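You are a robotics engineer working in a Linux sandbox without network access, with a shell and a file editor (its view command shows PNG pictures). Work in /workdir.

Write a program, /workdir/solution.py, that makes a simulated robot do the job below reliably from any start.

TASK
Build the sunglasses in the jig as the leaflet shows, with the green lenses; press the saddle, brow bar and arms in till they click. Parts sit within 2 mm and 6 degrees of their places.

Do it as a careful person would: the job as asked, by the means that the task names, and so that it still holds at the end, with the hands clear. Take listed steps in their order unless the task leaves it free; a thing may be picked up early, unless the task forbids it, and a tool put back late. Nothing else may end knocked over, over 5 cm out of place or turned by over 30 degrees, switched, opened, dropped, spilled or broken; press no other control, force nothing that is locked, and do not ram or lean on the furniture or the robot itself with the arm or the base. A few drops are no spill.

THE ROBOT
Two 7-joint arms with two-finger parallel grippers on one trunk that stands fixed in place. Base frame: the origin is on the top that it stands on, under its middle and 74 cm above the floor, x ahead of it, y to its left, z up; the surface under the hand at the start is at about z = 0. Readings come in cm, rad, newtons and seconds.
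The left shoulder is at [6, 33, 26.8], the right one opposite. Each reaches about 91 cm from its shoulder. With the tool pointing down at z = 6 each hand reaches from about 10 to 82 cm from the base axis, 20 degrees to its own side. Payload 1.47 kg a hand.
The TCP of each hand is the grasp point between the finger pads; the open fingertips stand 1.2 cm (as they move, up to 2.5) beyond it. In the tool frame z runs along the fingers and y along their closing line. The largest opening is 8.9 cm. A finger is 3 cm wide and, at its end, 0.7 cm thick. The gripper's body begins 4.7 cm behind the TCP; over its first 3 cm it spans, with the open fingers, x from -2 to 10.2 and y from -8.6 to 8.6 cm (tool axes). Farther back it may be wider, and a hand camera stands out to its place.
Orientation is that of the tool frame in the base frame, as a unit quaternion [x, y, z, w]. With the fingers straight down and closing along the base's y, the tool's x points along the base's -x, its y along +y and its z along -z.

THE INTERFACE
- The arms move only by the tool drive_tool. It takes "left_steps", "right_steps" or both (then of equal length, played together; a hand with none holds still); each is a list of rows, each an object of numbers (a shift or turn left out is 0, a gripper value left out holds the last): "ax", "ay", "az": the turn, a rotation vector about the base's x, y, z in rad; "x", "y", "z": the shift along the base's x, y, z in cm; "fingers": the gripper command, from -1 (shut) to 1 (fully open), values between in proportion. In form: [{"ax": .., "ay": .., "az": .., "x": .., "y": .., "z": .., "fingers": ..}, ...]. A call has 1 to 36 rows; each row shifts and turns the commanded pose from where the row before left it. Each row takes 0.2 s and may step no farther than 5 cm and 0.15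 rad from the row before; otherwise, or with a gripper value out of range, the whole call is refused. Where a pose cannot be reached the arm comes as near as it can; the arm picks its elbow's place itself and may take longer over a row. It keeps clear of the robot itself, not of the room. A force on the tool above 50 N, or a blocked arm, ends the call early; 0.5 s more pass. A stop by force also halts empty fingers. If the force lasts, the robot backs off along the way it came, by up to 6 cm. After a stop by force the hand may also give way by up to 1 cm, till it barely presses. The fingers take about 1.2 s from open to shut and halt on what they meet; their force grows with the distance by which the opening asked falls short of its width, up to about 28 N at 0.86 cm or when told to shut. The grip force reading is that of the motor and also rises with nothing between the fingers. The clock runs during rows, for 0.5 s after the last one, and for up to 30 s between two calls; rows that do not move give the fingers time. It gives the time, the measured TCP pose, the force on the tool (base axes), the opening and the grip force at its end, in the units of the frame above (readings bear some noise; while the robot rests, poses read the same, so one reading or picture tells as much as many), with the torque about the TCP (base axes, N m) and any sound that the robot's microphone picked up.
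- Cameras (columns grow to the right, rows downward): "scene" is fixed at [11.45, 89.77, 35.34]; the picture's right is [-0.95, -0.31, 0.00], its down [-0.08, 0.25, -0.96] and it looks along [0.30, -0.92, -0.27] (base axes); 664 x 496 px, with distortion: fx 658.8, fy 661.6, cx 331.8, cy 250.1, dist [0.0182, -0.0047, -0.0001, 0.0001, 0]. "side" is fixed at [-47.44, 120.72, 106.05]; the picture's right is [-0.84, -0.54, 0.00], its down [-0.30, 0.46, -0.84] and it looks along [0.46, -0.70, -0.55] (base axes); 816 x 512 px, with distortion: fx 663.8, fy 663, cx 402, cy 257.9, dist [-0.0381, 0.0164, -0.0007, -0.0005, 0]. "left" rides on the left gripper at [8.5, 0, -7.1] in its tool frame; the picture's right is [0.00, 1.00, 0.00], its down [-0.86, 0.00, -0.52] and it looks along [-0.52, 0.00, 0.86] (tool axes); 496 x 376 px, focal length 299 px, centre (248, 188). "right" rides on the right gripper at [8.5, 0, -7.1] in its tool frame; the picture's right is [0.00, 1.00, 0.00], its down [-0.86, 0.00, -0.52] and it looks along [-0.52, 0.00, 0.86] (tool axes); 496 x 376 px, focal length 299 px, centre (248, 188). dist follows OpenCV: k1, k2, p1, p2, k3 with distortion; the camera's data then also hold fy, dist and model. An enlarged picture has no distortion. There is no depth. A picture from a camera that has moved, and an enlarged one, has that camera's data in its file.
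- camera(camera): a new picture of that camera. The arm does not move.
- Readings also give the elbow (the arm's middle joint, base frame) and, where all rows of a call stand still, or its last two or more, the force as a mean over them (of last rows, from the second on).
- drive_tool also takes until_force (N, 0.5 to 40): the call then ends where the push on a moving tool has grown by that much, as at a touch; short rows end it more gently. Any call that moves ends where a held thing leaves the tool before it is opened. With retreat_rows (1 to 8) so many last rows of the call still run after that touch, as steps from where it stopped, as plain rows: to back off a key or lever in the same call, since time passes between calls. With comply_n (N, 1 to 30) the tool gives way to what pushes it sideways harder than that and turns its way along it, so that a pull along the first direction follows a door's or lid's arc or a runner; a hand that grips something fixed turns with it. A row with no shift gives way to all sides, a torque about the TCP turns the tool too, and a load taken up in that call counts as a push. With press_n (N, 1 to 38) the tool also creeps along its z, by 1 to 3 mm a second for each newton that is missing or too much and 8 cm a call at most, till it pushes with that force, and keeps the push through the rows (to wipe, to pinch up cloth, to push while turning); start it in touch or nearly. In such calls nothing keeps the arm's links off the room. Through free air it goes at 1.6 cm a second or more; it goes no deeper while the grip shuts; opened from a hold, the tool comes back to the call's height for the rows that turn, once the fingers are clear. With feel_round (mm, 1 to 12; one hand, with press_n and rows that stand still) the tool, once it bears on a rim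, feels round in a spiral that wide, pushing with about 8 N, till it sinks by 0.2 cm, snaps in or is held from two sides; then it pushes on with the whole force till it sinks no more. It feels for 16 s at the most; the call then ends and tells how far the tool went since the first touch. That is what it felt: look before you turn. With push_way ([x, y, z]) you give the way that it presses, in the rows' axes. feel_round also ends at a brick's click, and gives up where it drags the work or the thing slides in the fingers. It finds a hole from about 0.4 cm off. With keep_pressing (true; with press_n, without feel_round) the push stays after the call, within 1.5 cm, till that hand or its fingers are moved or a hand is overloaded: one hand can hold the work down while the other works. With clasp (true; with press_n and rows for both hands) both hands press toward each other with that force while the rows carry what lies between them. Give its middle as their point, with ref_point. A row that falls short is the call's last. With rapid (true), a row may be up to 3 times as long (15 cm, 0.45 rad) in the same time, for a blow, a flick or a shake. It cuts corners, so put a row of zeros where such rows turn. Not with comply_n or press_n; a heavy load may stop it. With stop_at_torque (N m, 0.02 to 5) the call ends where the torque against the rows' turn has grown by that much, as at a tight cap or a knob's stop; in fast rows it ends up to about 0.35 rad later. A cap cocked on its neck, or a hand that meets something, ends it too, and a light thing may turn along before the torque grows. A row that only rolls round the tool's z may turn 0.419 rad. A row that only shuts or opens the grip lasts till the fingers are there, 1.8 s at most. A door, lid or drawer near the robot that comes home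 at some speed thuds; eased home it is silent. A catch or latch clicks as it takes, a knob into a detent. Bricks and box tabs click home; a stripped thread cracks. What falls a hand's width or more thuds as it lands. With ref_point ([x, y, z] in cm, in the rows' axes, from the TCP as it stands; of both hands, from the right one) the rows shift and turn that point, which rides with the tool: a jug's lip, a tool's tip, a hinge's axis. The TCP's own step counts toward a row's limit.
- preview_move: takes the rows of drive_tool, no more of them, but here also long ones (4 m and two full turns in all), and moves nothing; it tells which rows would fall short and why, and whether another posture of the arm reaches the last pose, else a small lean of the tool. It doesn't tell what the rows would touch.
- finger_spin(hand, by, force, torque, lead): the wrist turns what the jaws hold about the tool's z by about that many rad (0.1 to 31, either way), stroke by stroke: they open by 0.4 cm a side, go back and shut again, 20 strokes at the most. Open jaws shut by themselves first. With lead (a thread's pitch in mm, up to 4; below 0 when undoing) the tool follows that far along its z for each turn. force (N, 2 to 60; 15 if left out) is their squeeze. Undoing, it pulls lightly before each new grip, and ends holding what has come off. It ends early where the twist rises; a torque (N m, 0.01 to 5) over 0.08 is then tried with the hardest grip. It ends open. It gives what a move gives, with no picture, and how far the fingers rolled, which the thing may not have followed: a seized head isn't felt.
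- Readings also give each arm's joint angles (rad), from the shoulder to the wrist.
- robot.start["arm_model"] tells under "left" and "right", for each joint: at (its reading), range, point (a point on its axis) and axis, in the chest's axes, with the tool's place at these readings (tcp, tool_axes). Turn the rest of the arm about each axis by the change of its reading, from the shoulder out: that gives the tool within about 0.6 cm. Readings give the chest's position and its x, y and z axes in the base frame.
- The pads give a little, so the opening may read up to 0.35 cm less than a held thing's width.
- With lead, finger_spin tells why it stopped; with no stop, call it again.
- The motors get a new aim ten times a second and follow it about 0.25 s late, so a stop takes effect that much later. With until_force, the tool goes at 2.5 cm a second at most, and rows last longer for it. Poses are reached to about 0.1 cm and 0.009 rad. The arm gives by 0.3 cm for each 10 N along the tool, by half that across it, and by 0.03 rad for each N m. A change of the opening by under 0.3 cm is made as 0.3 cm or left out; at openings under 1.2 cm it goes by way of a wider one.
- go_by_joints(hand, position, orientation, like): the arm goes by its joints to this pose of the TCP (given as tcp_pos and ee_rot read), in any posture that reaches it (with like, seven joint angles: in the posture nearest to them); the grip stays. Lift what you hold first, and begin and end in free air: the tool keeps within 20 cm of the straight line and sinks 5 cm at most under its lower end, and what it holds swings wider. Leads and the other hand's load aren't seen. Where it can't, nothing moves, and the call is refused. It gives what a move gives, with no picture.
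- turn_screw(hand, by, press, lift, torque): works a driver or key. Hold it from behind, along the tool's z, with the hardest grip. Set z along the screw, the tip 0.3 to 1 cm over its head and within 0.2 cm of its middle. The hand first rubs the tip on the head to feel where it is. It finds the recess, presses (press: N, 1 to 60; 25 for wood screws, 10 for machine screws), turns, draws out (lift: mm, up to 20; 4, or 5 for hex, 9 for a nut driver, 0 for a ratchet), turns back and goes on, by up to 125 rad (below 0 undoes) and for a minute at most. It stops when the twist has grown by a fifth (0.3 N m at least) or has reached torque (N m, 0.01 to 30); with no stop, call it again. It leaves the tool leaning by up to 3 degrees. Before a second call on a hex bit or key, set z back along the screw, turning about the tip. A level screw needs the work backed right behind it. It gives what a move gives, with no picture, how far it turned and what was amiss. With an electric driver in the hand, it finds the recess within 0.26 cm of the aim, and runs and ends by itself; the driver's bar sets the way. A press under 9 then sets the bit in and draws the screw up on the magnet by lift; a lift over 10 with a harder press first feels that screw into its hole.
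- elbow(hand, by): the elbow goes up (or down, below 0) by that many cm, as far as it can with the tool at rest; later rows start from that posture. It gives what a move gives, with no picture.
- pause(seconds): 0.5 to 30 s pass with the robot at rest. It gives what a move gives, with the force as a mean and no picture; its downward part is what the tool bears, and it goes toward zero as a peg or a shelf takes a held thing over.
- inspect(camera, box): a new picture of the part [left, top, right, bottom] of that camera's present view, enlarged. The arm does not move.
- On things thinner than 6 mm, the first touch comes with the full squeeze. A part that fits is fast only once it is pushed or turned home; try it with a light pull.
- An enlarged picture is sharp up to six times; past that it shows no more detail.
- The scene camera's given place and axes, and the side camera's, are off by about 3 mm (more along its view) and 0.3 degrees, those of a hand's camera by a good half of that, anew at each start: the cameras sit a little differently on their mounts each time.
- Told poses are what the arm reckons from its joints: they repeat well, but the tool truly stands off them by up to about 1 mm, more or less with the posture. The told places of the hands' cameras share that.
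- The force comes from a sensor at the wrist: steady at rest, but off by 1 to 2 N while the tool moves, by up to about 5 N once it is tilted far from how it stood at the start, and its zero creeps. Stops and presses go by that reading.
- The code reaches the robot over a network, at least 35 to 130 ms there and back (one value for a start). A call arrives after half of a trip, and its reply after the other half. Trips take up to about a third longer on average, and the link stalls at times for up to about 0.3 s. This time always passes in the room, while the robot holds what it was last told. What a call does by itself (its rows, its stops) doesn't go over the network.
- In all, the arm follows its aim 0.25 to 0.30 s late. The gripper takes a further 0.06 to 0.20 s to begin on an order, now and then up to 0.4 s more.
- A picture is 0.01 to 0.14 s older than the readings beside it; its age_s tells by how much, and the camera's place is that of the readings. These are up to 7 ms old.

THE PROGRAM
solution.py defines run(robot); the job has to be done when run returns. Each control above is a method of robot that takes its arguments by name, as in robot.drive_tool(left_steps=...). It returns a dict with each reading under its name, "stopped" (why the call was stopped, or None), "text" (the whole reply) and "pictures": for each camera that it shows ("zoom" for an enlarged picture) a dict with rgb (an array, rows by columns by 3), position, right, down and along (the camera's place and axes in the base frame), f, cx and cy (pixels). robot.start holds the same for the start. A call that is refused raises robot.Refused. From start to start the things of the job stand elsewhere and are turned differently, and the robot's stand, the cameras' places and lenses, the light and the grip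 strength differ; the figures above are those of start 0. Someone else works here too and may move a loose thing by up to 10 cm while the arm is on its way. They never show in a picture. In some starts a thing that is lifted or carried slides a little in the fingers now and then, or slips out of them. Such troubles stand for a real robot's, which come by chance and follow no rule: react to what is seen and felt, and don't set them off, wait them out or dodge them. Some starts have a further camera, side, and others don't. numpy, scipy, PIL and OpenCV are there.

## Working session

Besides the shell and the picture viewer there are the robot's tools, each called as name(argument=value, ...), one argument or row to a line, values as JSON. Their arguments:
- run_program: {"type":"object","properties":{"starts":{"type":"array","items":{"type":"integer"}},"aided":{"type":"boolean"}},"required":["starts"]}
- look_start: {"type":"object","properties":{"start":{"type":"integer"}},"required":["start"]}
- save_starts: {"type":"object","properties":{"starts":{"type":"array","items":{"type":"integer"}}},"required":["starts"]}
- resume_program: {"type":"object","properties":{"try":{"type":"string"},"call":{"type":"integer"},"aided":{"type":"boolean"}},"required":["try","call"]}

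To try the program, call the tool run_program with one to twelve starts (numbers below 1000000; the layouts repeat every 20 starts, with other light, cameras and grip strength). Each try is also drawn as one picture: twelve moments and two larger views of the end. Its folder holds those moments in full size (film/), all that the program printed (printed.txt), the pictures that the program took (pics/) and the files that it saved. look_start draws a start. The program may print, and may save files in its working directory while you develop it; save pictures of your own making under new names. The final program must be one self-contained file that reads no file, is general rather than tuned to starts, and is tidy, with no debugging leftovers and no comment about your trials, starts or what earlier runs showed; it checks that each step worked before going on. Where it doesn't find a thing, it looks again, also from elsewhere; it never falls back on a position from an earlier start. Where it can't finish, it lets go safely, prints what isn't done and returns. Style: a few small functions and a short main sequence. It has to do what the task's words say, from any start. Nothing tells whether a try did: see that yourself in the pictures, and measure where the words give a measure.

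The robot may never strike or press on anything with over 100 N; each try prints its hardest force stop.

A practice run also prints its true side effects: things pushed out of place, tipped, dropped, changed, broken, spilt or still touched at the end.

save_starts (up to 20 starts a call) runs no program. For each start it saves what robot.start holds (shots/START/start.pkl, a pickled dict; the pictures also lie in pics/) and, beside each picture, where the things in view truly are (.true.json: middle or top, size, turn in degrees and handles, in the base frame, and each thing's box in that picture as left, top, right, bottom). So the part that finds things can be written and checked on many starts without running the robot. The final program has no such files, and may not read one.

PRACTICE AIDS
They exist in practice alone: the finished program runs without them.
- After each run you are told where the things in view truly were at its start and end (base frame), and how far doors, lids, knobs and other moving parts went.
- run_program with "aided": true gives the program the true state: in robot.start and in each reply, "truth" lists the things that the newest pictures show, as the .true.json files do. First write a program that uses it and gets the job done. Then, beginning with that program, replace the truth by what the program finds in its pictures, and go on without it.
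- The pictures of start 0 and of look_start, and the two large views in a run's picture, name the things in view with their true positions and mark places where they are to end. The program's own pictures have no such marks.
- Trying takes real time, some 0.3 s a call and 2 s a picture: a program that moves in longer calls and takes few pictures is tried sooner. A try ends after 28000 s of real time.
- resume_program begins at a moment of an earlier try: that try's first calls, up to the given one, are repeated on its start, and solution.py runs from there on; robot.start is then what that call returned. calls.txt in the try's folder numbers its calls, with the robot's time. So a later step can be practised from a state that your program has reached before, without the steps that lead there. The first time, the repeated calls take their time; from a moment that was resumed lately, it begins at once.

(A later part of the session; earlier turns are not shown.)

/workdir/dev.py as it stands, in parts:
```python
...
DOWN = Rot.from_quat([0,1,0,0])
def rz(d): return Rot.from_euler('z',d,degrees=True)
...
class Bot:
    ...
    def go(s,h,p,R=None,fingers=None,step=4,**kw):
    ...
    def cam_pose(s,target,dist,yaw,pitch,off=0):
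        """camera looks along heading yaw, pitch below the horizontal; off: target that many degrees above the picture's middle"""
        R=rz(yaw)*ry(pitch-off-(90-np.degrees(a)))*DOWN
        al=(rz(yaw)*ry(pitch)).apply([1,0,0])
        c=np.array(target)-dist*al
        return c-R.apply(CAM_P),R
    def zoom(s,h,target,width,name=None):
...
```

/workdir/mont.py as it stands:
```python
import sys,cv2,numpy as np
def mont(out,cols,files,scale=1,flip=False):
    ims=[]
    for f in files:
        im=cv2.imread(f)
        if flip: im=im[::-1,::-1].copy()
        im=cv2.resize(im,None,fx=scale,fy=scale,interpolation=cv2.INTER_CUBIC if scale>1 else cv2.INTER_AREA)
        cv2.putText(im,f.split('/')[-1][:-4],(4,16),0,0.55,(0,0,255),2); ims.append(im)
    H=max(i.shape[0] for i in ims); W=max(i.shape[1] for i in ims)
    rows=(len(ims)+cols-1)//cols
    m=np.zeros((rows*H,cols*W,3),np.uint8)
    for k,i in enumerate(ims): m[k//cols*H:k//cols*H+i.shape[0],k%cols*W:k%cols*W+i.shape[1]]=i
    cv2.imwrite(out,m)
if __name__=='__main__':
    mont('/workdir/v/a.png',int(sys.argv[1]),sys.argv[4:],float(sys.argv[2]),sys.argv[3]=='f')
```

View /workdir/v/b.png

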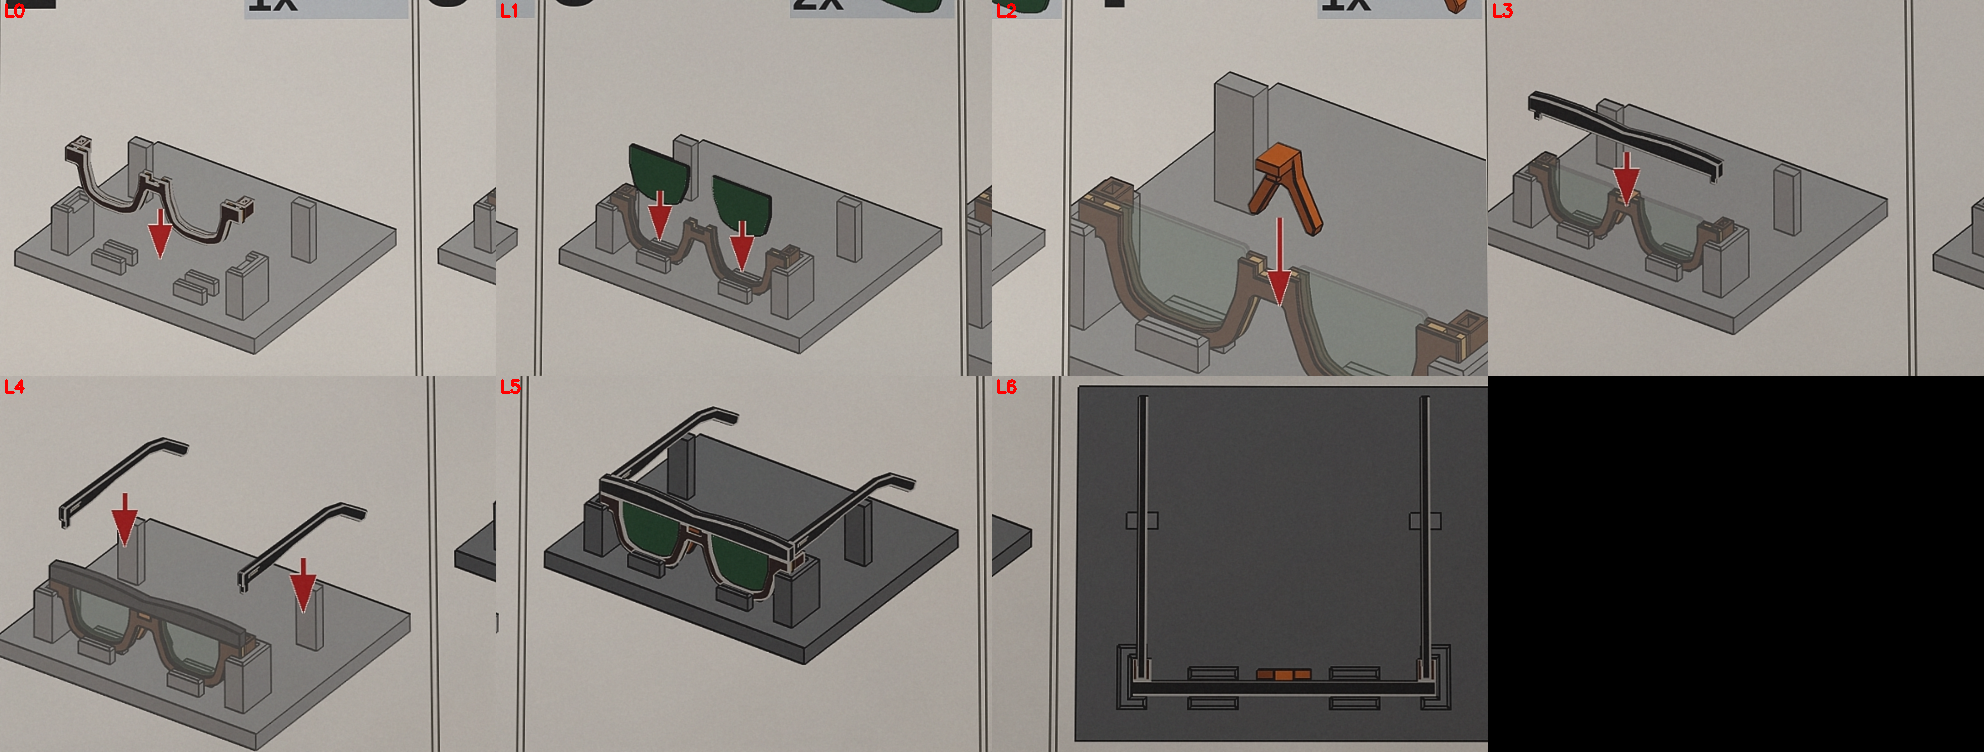

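View /workdir/v/a.png

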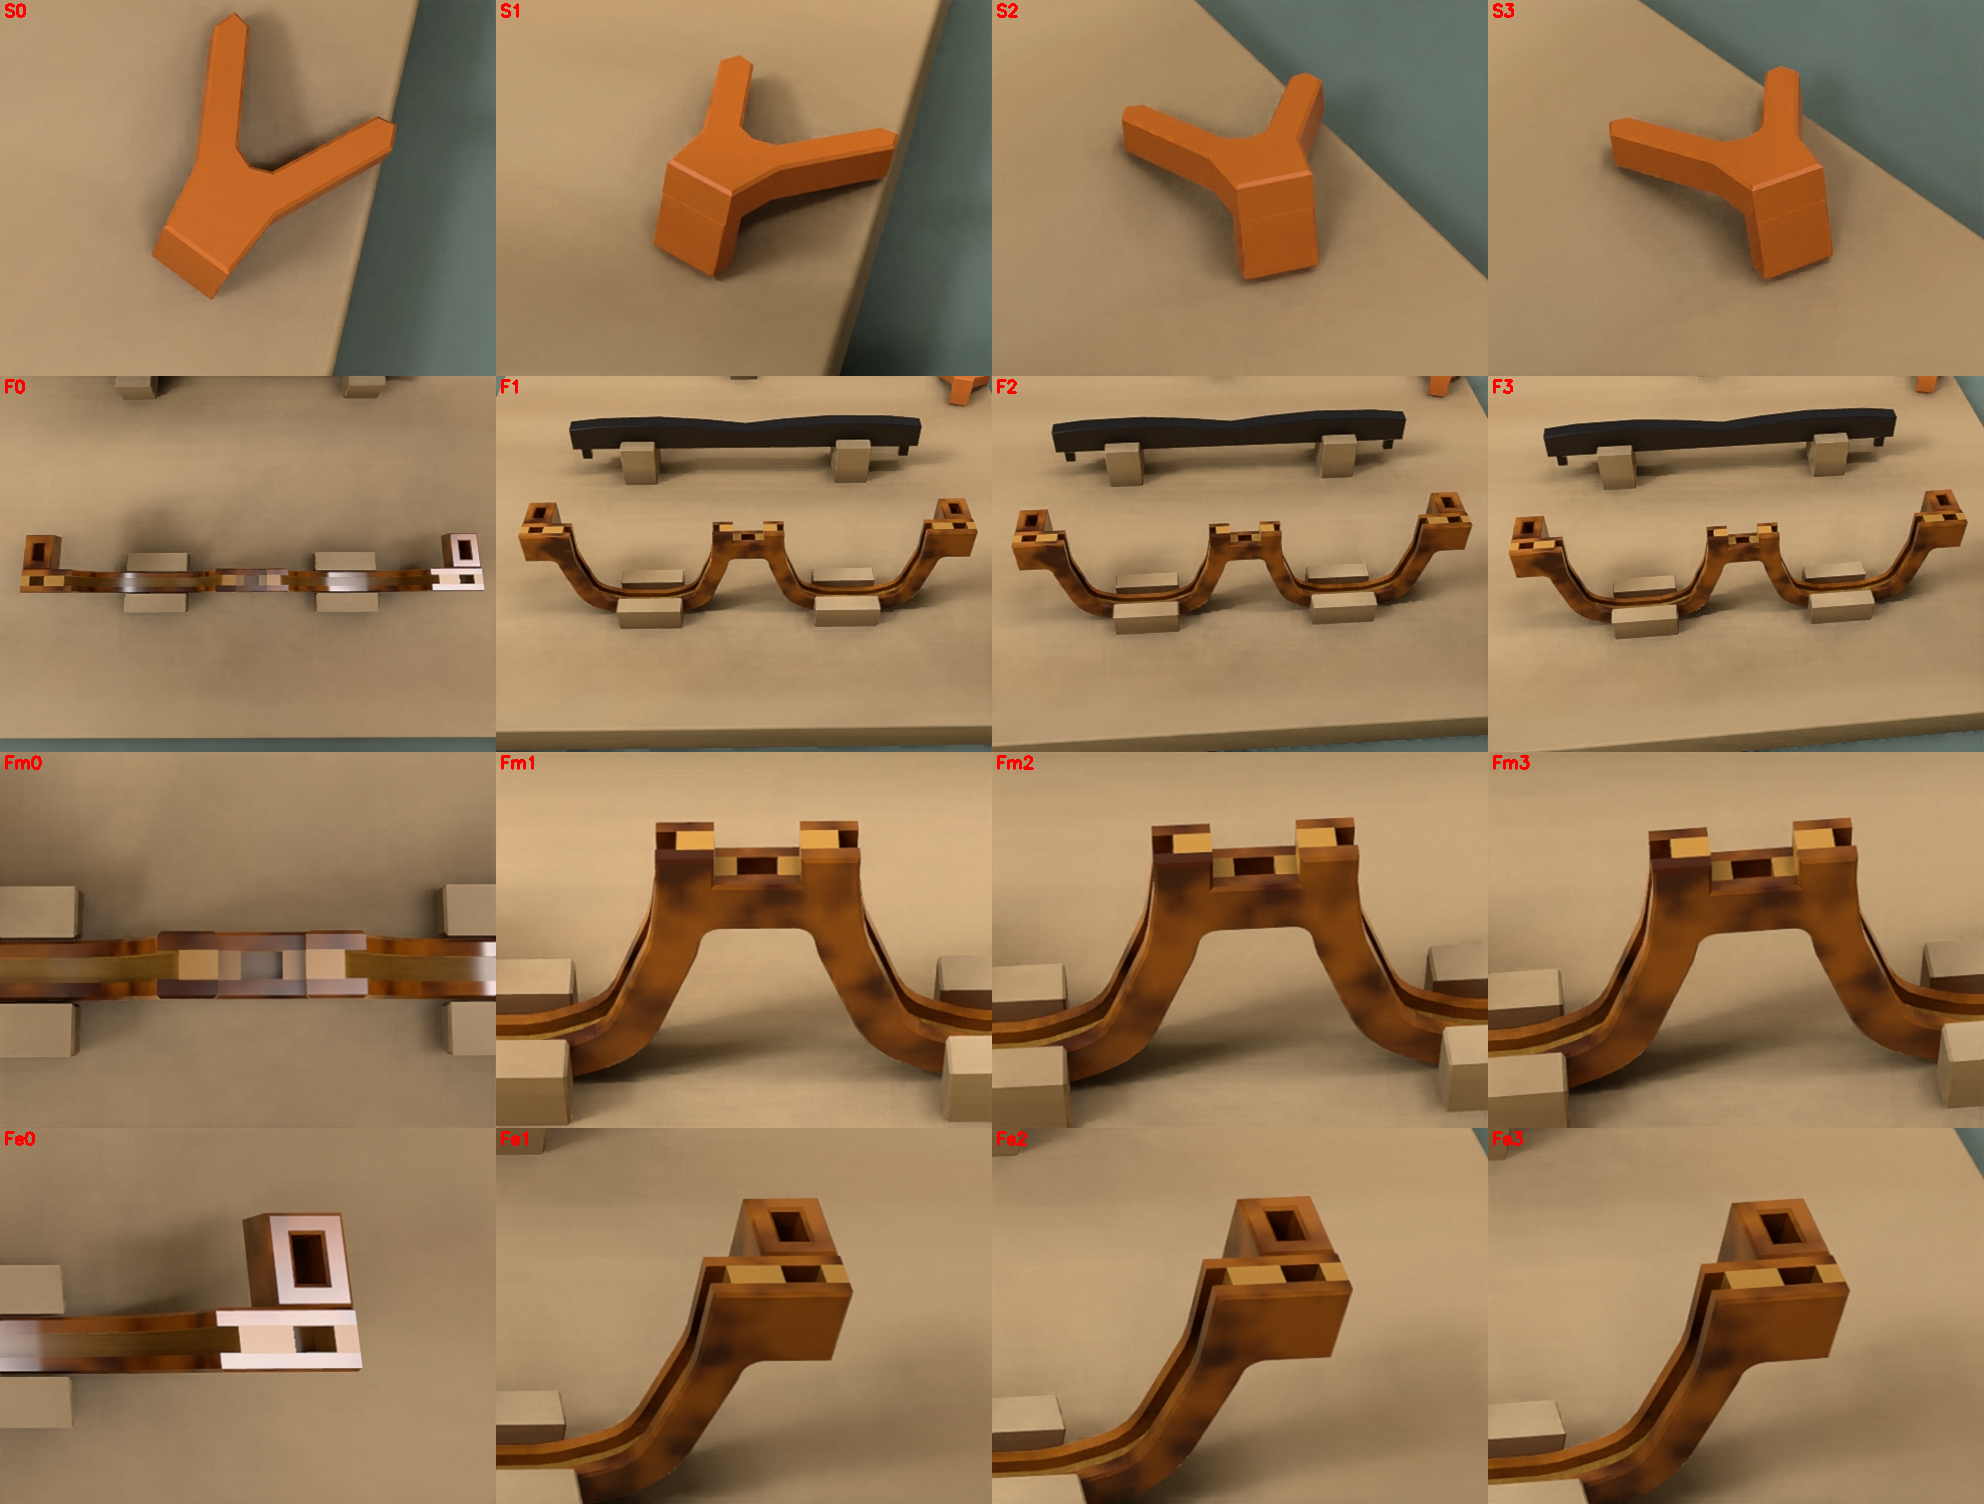

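```bash
cd /workdir; cat > solution.py <<'E'
import sys; sys.path.insert(0,'/workdir')
from dev import *
def run(robot):
    b=Bot(robot)
    b.go('left',[40,35,32],DOWN)
    def view(h,t,d,yaw,pitch,shots,off=None):
        p,R=b.cam_pose(t,d,yaw,pitch,off=(0 if pitch<75 else 15) if off is None else off)
        b.go(h,p,R)
        for name,tt,w in shots: b.zoom(h,tt,w,name)
    J=np.array([35.9,0.5,0])
    for k,(yaw,pitch,d) in enumerate([(0,89,28),(0,45,24),(0,20,22),(35,35,24),(-45,40,24),(-90,45,26),(-150,60,24)]):
        view('right',J+[-5,0,3],d,yaw,pitch,[(f'J{k}',J+[-3,0,2],27),(f'Ja{k}',J+[-5.5,5.5,3],9),(f'Jb{k}',J+[-5.5,-5.5,3],9)])
    b.go('right',[35,-25,25],rz(-90)*DOWN)
    A=np.array([33.4,-36.5,3.2])
    for k,(yaw,pitch,d) in enumerate([(-88,89,22),(-88,45,24)]):
        view('right',A,d,yaw,pitch,[(f'A{k}',A,16),(f'Aa{k}',A+[-5.5,0,0],5),(f'Ab{k}',A+[5,0,0],6)])
    b.go('right',[30,-20,22],DOWN)
    L=np.array([24.2,-20.4,3.4])
    for k,(yaw,pitch,d) in enumerate([(2,89,22),(2,40,20)]):
        view('right',L,d,yaw,pitch,[(f'G{k}',L,8),(f'GG{k}',L+[8,-8,0],30)])
    b.go('right',[35,-25,30],DOWN)
    F=np.array([29.3,35.3,3.1]); B=np.array([36.5,33.2,2.9]); Q=rz(-106)
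    b.go('left',[33,33,25],rz(90)*DOWN)
    b.go('left',[33,33,25],rz(164)*DOWN)
    for k,(yaw,pitch,d) in enumerate([(164,89,22),(164,45,24),(164,25,26)]):
        view('left',(F+B)/2,d,yaw,pitch,[(f'F{k}',F,16),(f'Fa{k}',F+Q.apply([5,0,0]),6.5),(f'Fm{k}',F,6.5),(f'B{k}',B,16),(f'Ba{k}',B+Q.apply([6,0,0]),5)])
    b.go('left',[33,33,25],rz(164)*DOWN)
    b.go('left',[33,33,25],rz(74)*DOWN)
    for k,(yaw,pitch,d) in enumerate([(74,25,26)]):
        view('left',(F+B)/2,d,yaw,pitch,[(f'Fe{k}',F+Q.apply([6.5,0,0.5]),5),(f'Be{k}',B+Q.apply([6.5,0,0]),5),('Se',[39.6,21,1.5],5)])
    print(b.r['text'])
E
```

```text
(no output)
```

run_program(
  starts=[0],
)

```text
start 0: the program ran to its end; ended at 54 s after 72 calls; force stops 0; side effects: none; picture: runs/004_start0/film.png
truly, at the start (base frame, cm): frame front middle [29.3, 35.3, 3.1], turned -106.0 degrees; green lens middle [24.2, -20.4, 3.4], turned -88.0 degrees; green lens middle [35.8, -20.0, 3.4], turned -88.0 degrees; nose saddle middle [39.6, 21.0, 1.5], turned -125.0 degrees; brow bar middle [36.5, 33.2, 2.9], turned -106.0 degrees; temple arm middle [33.2, -30.3, 3.2], turned -88.0 degrees; temple arm middle [33.4, -36.5, 3.2], turned -88.0 degrees; yellow lens middle [41.6, -19.9, 3.4], turned -88.0 degrees; yellow lens middle [30.0, -20.2, 3.4], turned -88.0 degrees; frame jig middle [35.9, 0.5, 2.9], turned -90.0 degrees; left sunglasses parts board middle [36.0, 33.4, 2.1], turned -106.0 degrees; sunglasses leaflet middle [62.9, 0.5, 13.3], turned -90.0 degrees; right sunglasses parts board middle [33.3, -28.3, 2.1], turned -88.0 degrees
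truly, at the end (base frame, cm): frame front middle [29.3, 35.3, 3.1], turned -106.0 degrees; green lens middle [24.2, -20.4, 3.4], turned -88.0 degrees; green lens middle [35.8, -20.0, 3.4], turned -88.0 degrees; nose saddle middle [39.6, 21.0, 1.5], turned -125.0 degrees; brow bar middle [36.5, 33.2, 2.9], turned -106.0 degrees; temple arm middle [33.2, -30.3, 3.2], turned -88.0 degrees; temple arm middle [33.4, -36.5, 3.2], turned -88.0 degrees; left sunglasses parts board middle [36.0, 33.4, 2.1], turned -106.0 degrees; frame jig middle [35.9, 0.5, 2.9], turned -90.0 degrees; yellow lens middle [30.0, -20.2, 3.4], turned -88.0 degrees; yellow lens middle [41.6, -19.9, 3.4], turned -88.0 degrees; right sunglasses parts board middle [33.3, -28.3, 2.1], turned -88.0 degrees; sunglasses leaflet middle [62.9, 0.5, 13.3], turned -90.0 degrees
go right [ 33.61 -42.45  16.11] err 5.14 0.073 stopped in row 5 (right hand): the arm was blocked (forearm on something outside); the commanded pose is now the measured one
go right [ 30 -20  22] err 4.42 0.537 stopped in row 10 (right hand): the arm was blocked (forearm on something outside); the commanded pose is now the measured one
go right [ 19.21 -20.57  12.27] err 8.27 0.426 stopped in row 3 (right hand): the arm was blocked (forearm on something outside); the commanded pose is now the measured one
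time: 53.3
left_tcp_pos: [29.49, 22.12, 12.87]
left_ee_rot: [-0.576, 0.764, 0.174, 0.232]
left_ft_force: [0.0, 0.0, -0.1]
left_wrist_torque: [0.0, 0.0, 0.02]
left_width: 8.87
left_grasp_force: 0.1
left_joint angles: [1.07, -0.349, -0.232, 2.717, -0.609, 1.196, -0.632]
left_elbow: [4.6, 38.11, 56.09]
right_tcp_pos: [35.01, -25.03, 30.02]
right_ee_rot: [0.001, 1.0, 0.0, 0.001]
right_ft_force: [-0.3, 0.3, -0.2]
right_wrist_torque: [-0.04, -0.05, 0.0]
right_width: 8.87
right_grasp_force: 0.1
right_joint angles: [0.93, -0.716, -0.478, 2.37, -0.312, 1.436, -2.541]
right_elbow: [-1.48, -47.1, 52.0]
left joints allow a turn about the tool's z of: [2.967, -3.84]
chest position: [-0.0, -0.01, 26.81]
chest axes: [[1.0, -0.0001, 0.0], [0.0001, 1.0, 0.0], [0.0, 0.0, 1.0]]
hardest press of base, trunk or arm so far: 71 N
stops so far: 3
```

View /workdir/runs/004_start0/film.png

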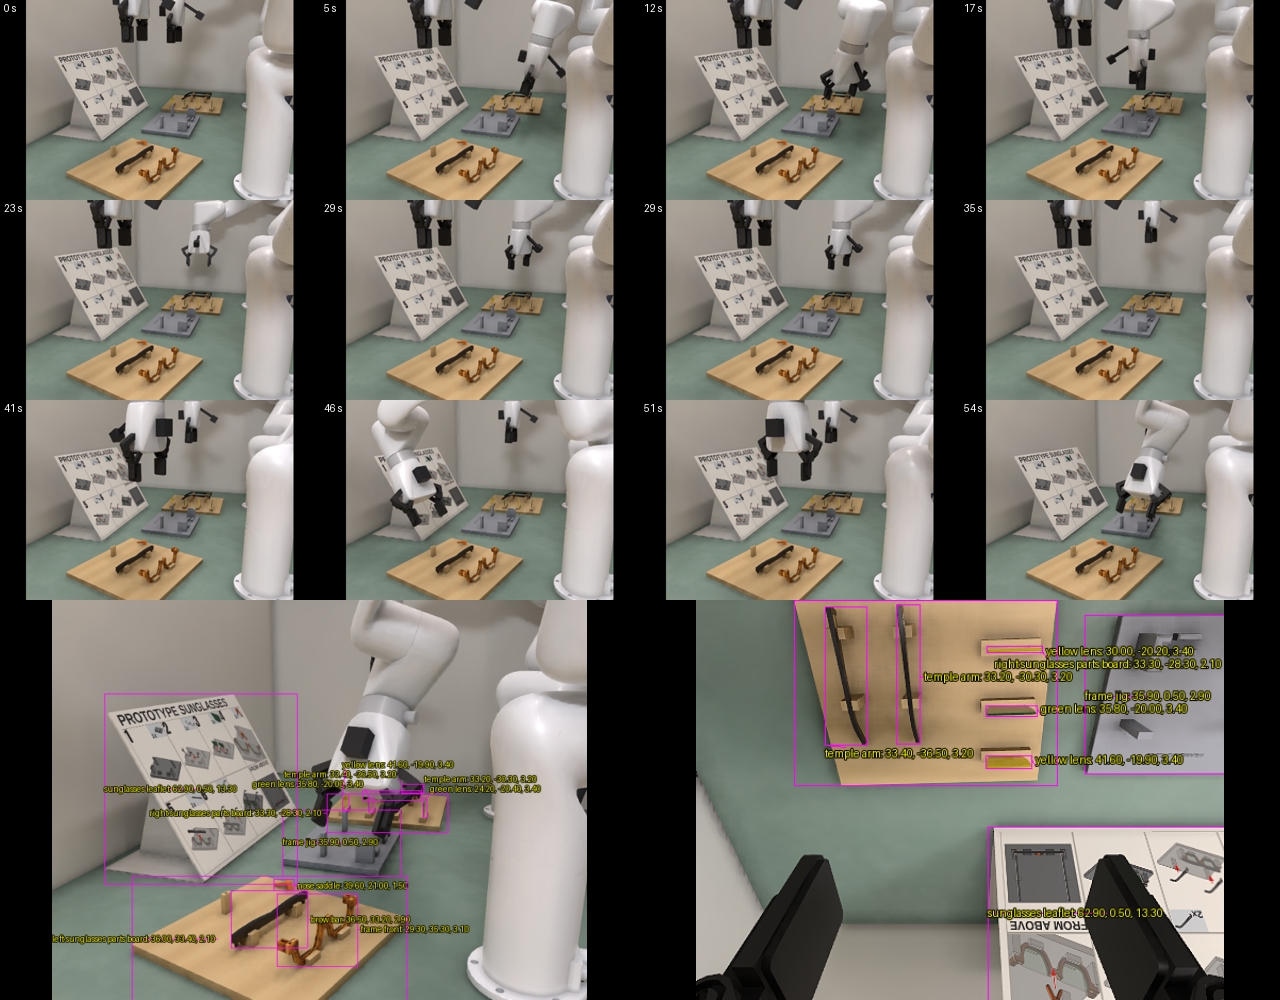

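```bash
cd /workdir; python mont.py 4 1 f runs/004_start0/{J0,J1,J2,J5,Ja0,Ja1,Ja2,Ja3,Ja4,Ja5,Jb4,Ja6}.png
```

```text
(no output)
```

View /workdir/v/a.png

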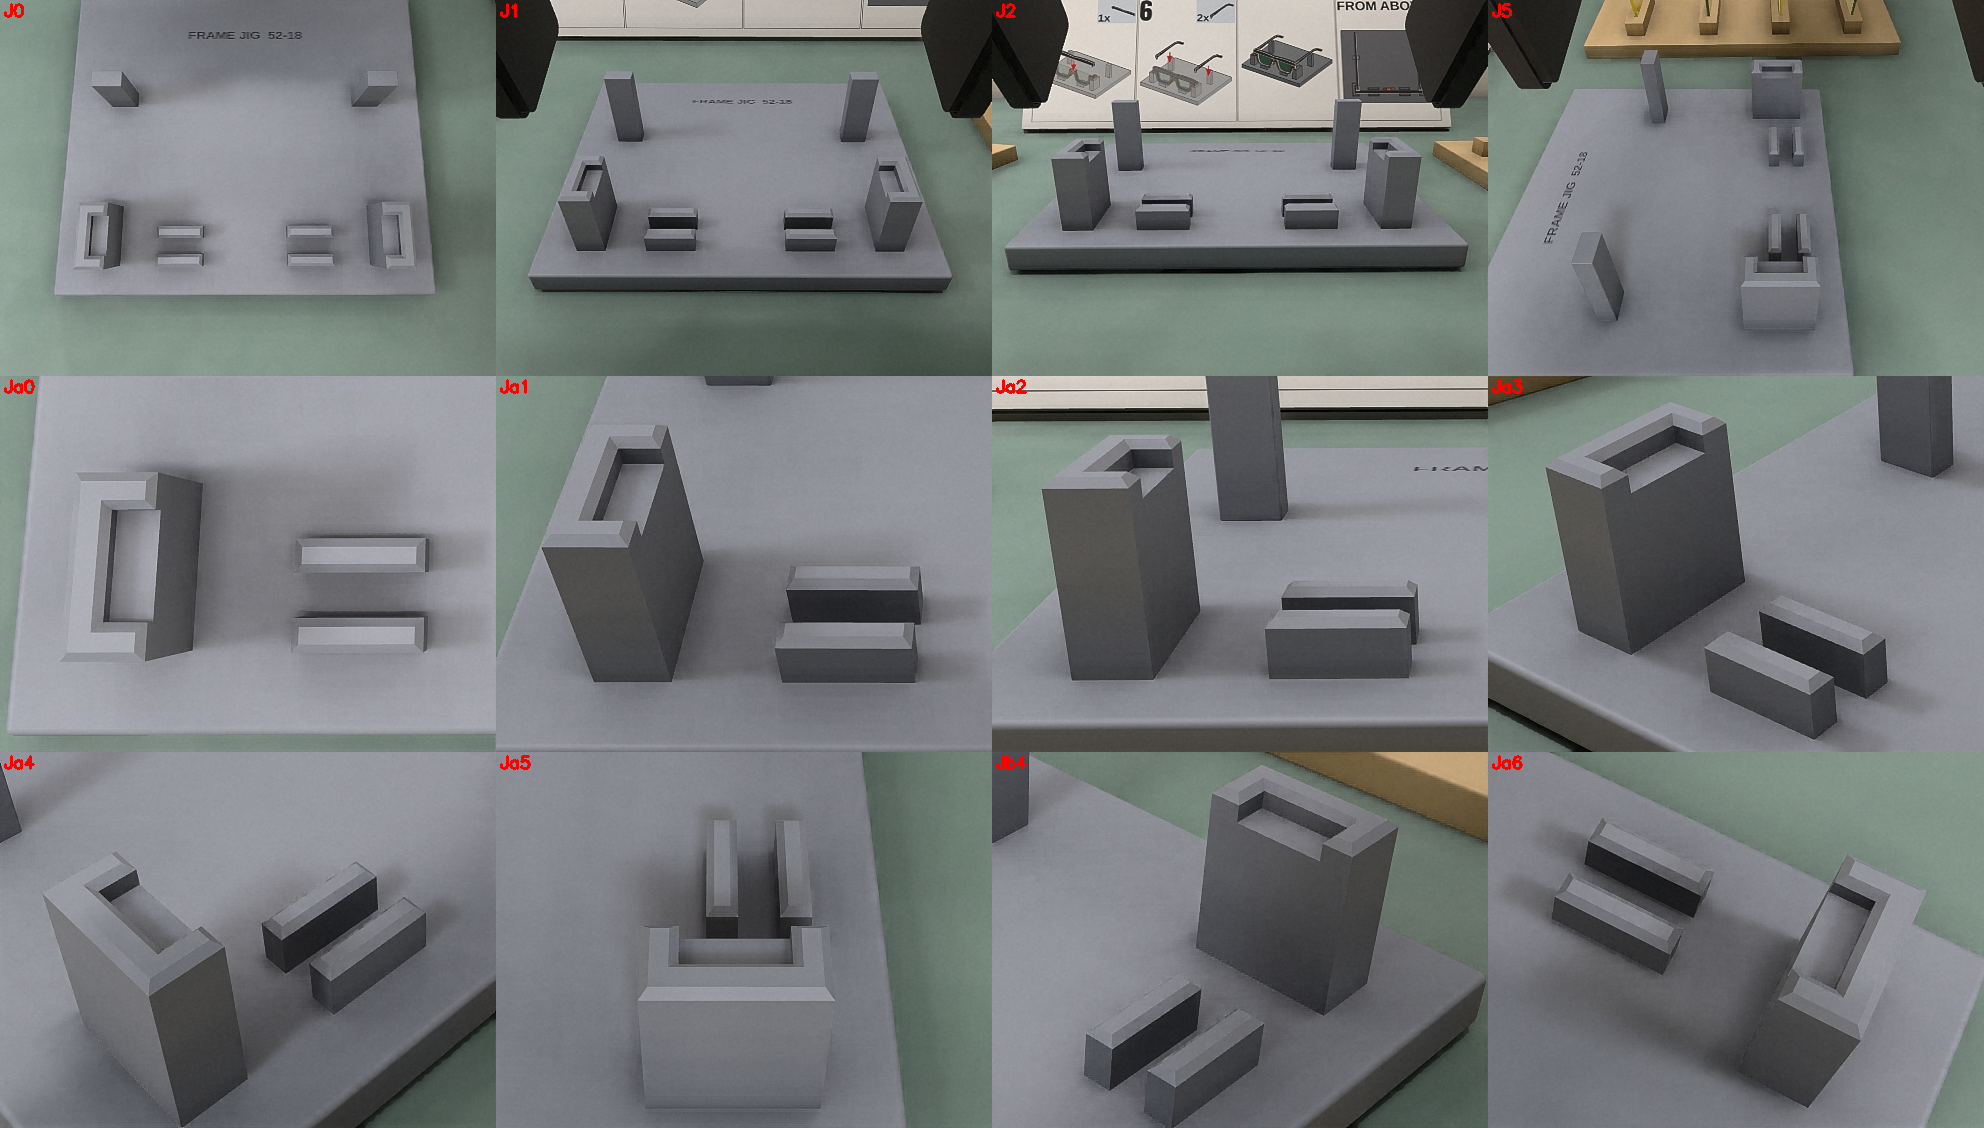

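```bash
cd /workdir; python mont.py 4 1 f runs/004_start0/{A1,Aa1,Ab1,G1,F1,Fa1,Fa2,Fm2,B2,Ba2,Fe0,Be0}.png; python -c "
import pickle,numpy as np,cv2
# wall lines from the side camera
for s in [0,1,4,7,12,16]:
    p=pickle.load(open(f'shots/{s}/start.pkl','rb'))['pictures']['scene' if s==1 else 'side']
    K=np.array([[p['f'],0,p['cx']],[0,p['fy'],p['cy']],[0,0,1]]);R=np.array([p['right'],p['down'],p['along']])
    X,Y=np.meshgrid(np.arange(110,-30,-0.5),np.arange(90,-90,-0.5),indexing='ij')
    P=np.stack([X,Y,0*X],-1).reshape(-1,3)
    uv=cv2.projectPoints((P-p['position'])@R.T,np.zeros(3),np.zeros(3),K,p['dist'])[0].reshape(X.shape+(2,)).astype('f4')
    im=cv2.remap(p['rgb'],uv[...,0],uv[...,1],1)[...,::-1].copy()
    for y in (-60,-70,60): cv2.line(im,(int((90-y)*2),0),(int((90-y)*2),280),(0,0,255),1)
    for x in (80,90,0): cv2.line(im,(0,int((110-x)*2)),(360,int((110-x)*2)),(0,0,255),1)
    cv2.imwrite(f'v/w{s}.png',im)
"; cp v/a.png v/b.png; python mont.py 3 1.3 n v/w{0,1,4,7,12,16}.png
```

```text
(no output)
```

View /workdir/v/b.png

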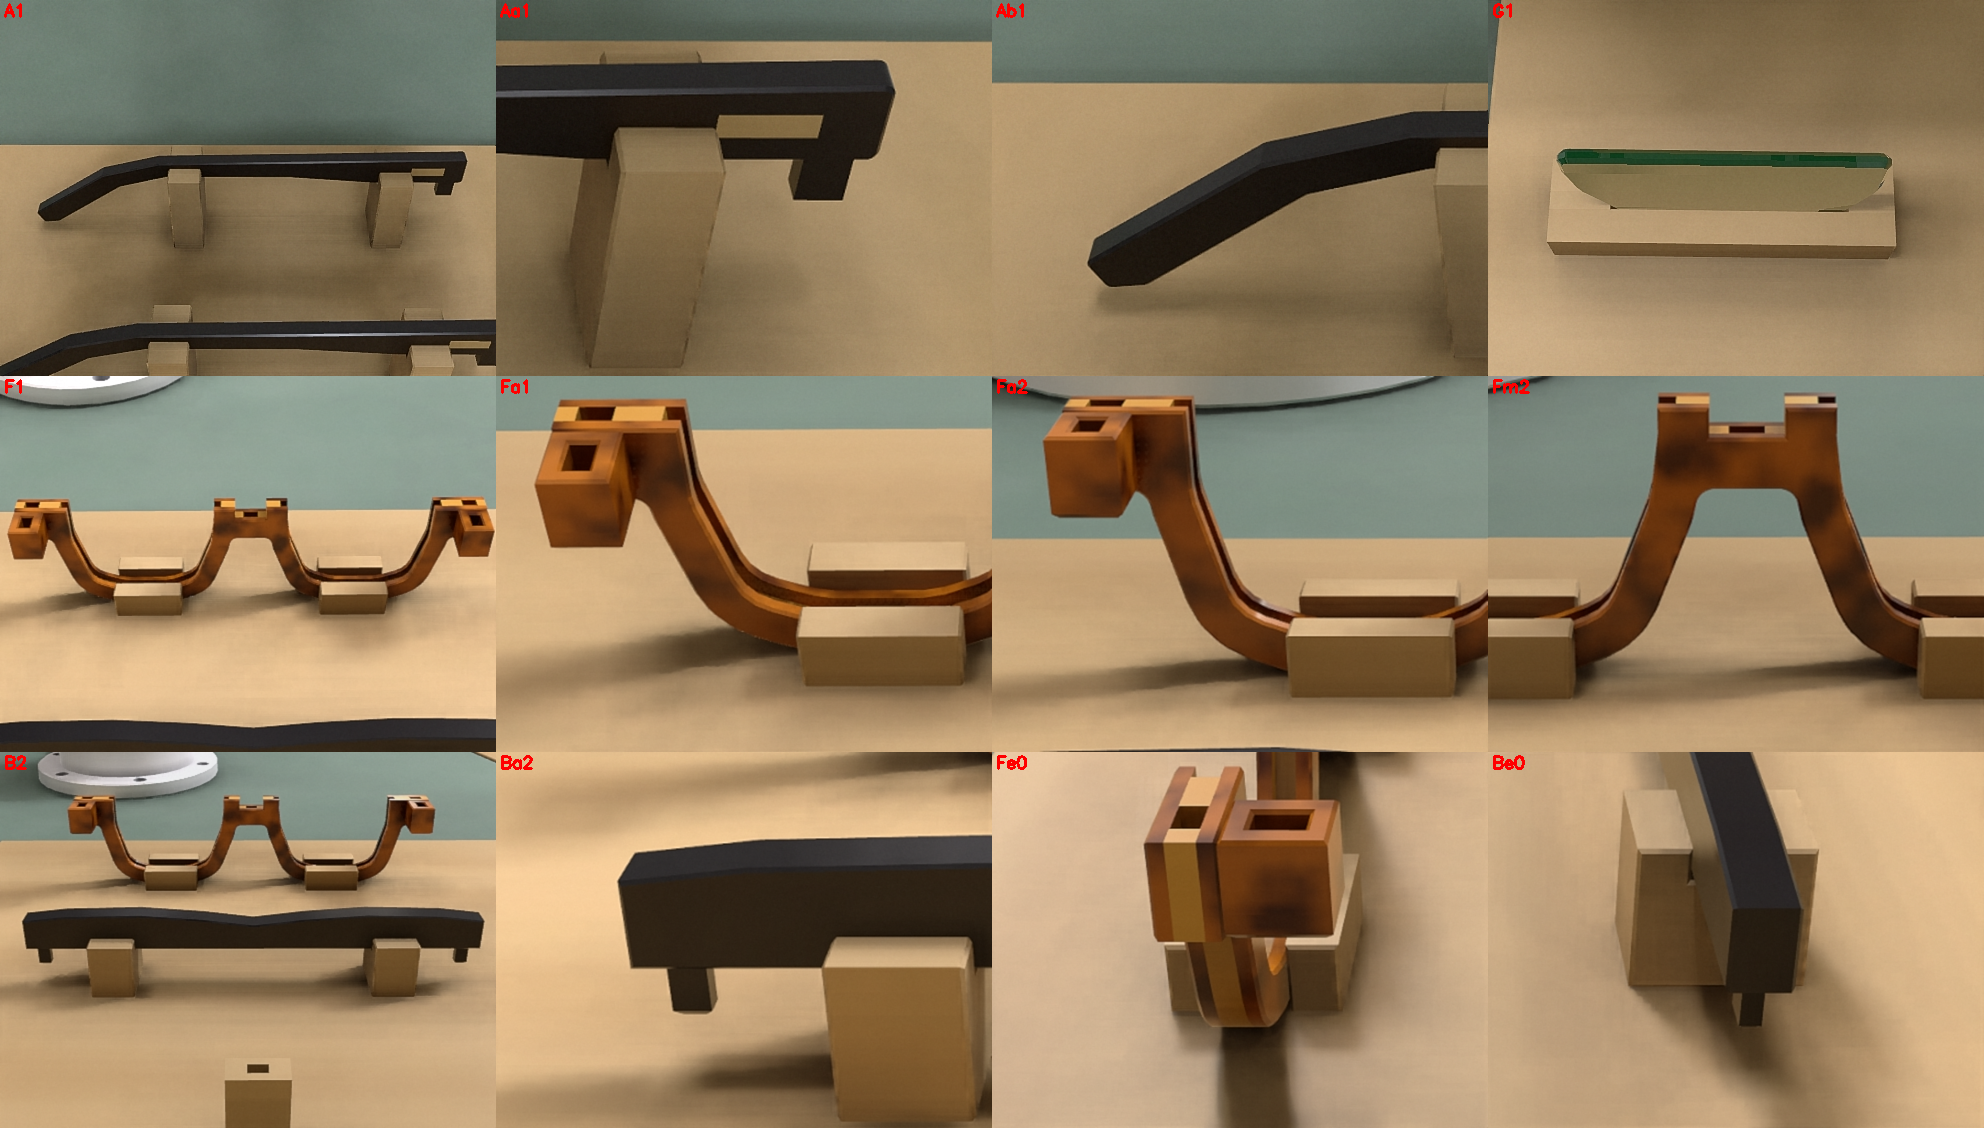

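View /workdir/v/a.png

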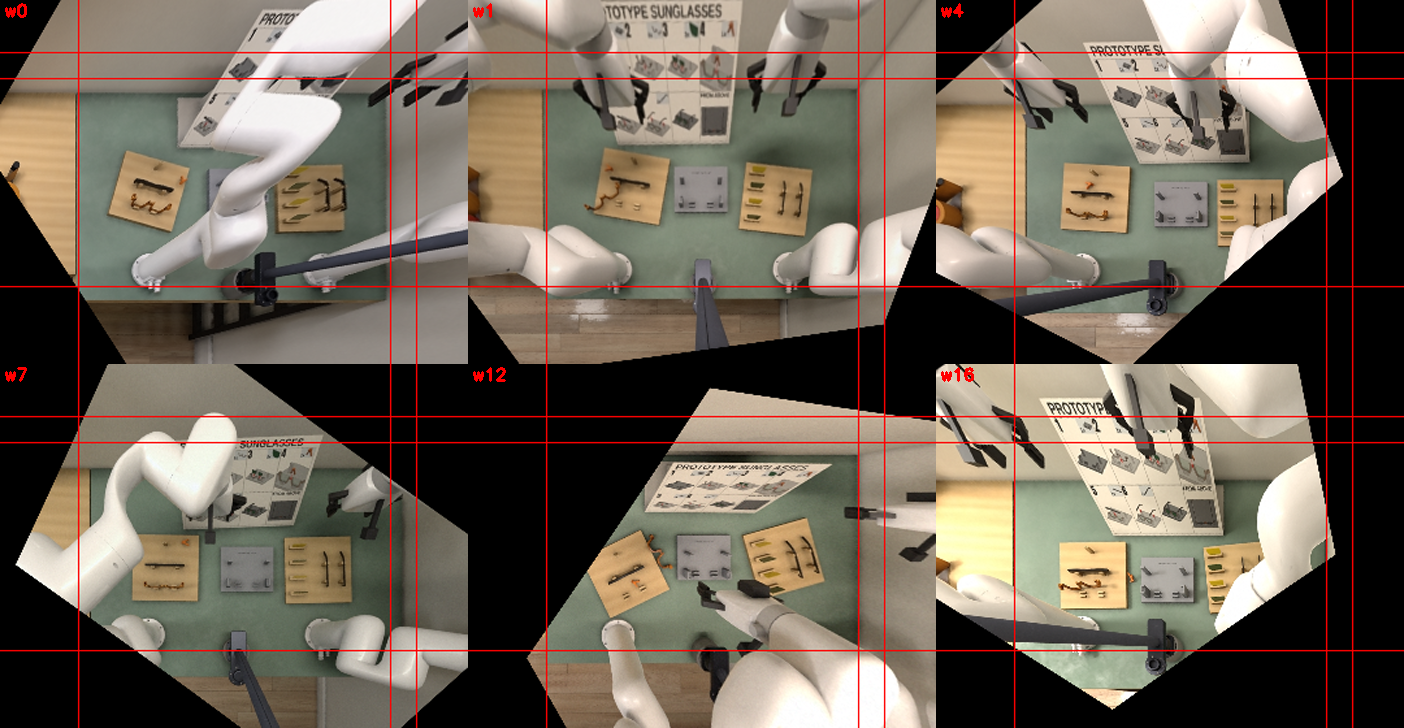

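```bash
cd /workdir; cat > meas.py <<'E'
import pickle,numpy as np,cv2
from scipy.spatial.transform import Rotation as Rot
def load(n,run='004_start0'): return pickle.load(open(f'/workdir/runs/{run}/{n}.pkl','rb'))
def ray(p,u,v):
    u=495-u%496; v=375-v%376
    d=p['along']+p['right']*(u+.5-p['cx'])/p['f']+p['down']*(v+.5-p['cy'])/p['f']
    return p['position'],d/np.linalg.norm(d)
def tri(obs,run='004_start0'):
    A=np.zeros((3,3));b=np.zeros(3);L=[]
    for n,u,v in obs:
        c,d=ray(load(n,run),u,v); M=np.eye(3)-np.outer(d,d);A+=M;b+=M@c;L.append((M,c))
    x=np.linalg.solve(A,b)
    return x,max(np.linalg.norm(M@(x-c)) for M,c in L)
def proj(p,P):
    q=(P-p['position'])@np.array([p['right'],p['down'],p['along']]).T
    return q[...,:2]/q[...,2:]*p['f']+[p['cx']-.5,p['cy']-.5]
def rect(p,O,U,V,ur,vr,res=100,step=0.5):
    u=np.arange(ur[0],ur[1],1/res); v=np.arange(vr[1],vr[0],-1/res)
    P=np.array(O)+u[None,:,None]*np.array(U)+v[:,None,None]*np.array(V)
    m=proj(p,P).astype('f4'); im=cv2.remap(p['rgb'],m[...,0],m[...,1],cv2.INTER_CUBIC)[...,::-1].copy()
    ov=im.copy()
    for a in np.arange(np.ceil(ur[0]/step)*step,ur[1],step):
        x=int(round((a-ur[0])*res)); cv2.line(ov,(x,0),(x,im.shape[0]),(255,255,0),1); cv2.putText(im,f'{a:.1f}',(x+1,10),0,.35,(0,0,255),1);cv2.putText(ov,f'{a:.1f}',(x+1,10),0,.35,(0,0,255),1)
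    for a in np.arange(np.ceil(vr[0]/step)*step,vr[1],step):
        y=int(round((vr[1]-a)*res)); cv2.line(ov,(0,y),(im.shape[1],y),(255,255,0),1); cv2.putText(im,f'{a:.1f}',(0,y-1),0,.35,(0,0,255),1);cv2.putText(ov,f'{a:.1f}',(0,y-1),0,.35,(0,0,255),1)
    return cv2.addWeighted(im,.7,ov,.3,0)
E
python -c "
from meas import *
J=np.array([35.9,.5,0]); Q=Rot.from_euler('z',-90,degrees=True)
def t(n,o):
    x,e=tri(o); print(n,np.round(Q.inv().apply(x-J),2),round(e,3))
t('outer front top',[('Ja0',61,661),('Ja1',542,547),('Ja2',1042,489)])
t('inner front top',[('Ja0',146,661),('Ja1',628,547),('Ja2',1131,489)])
t('floor inner back',[('Ja0',160,510),('Ja1',664,463),('Ja2',1172,467)])
t('floor outer back',[('Ja0',115,510),('Ja1',622,463)])
t('pocket outer front rim',[('Ja0',105,622),('Ja1',594,520)])
t('top outer front flat',[('Ja0',68,652),('Ja1',549,534)])
t('bottom inner front',[('Ja0',192,651),('Ja1',671,682),('Ja2',1154,679)])
t('bottom inner back',[('Ja0',203,484),('Ja1',703,561),('Ja2',1200,611)])
t('blk bfl',[('Ja1',781,682),('Ja2',1268,677),('Ja3',1710,691)])
t('blk bfr',[('Ja1',915,683),('Ja2',1410,677),('Ja3',1815,739)])
t('blk bbr',[('Ja3',1837,721),('Ja0',427,617)])
t('blk tfl',[('Ja1',775,648),('Ja2',1265,629),('Ja3',1704,648)])
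t('blk2 tfl',[('Ja1',786,590),('Ja2',1281,597),('Ja0',296,571)])
t('blk2 bbr',[('Ja0',431,539),('Ja3',1887,682)])
t('post',[('J0',92,71),('J1',606,72),('J2',1113,99)])
t('post',[('J0',122,71),('J1',633,72),('J2',1139,99)])
t('post b',[('J0',139,106),('J1',643,141),('J2',1143,170)])
t('plate',[('J0',55,294),('J1',528,277),('J2',1005,246)])
t('plate',[('J0',434,294),('J1',952,277),('J2',1468,246)])
"
python -c "
from meas import *
Q=Rot.from_euler('z',-106,degrees=True).as_matrix(); F=np.array([29.3,35.3,0]);B=np.array([36.5,33.2,0])
a=rect(load('F2'),F+Q[:,1]*-.2,Q[:,0],[0,0,1],(-7.7,7.7),(1,5.4),120)
b=rect(load('F0'),F+[0,0,5],Q[:,0],Q[:,1],(-7.7,7.7),(-1.2,1.2),120)
c=rect(load('B2'),B+Q[:,1]*.35,Q[:,0],[0,0,1],(-7.7,7.7),(1.6,4.2),120)
Q=Rot.from_euler('z',-88,degrees=True).as_matrix(); A=np.array([33.4,-36.5,0])
d=rect(load('A1'),A-Q[:,0]*.2,Q[:,1],[0,0,1],(-7.7,7.7),(1.6,5),120)
cv2.imwrite('v/a.png',np.vstack([a,b,c,d]))
"
```

```text
outer front top [-8.14 -7.08  4.89] 0.039
inner front top [-6.72 -7.08  4.89] 0.044
floor inner back [-6.76 -4.62  4.55] 0.042
floor outer back [-7.49 -4.63  4.59] 0.005
pocket outer front rim [-7.42 -6.47  4.95] 0.02
top outer front flat [-7.98 -6.94  5.09] 0.042
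bottom inner front [-6.73 -7.09  1.44] 0.029
bottom inner back [-6.75 -4.01  1.42] 0.037
blk bfl [-4.76 -7.03  1.38] 0.046
blk bfr [-2.3  -7.02  1.38] 0.031
blk bbr [-2.28 -6.48  1.4 ] 0.013
blk tfl [-4.74 -7.03  2.32] 0.038
blk2 tfl [-4.72 -5.65  2.37] 0.053
blk2 bbr [-2.26 -5.06  1.39] 0.017
post [-7.79  2.34  5.83] 0.074
post [-6.24  2.35  5.84] 0.029
post b [-6.21  1.64  1.42] 0.028
plate [-10.08  -8.56   1.34] 0.053
plate [ 9.94 -8.51  1.29] 0.039
```

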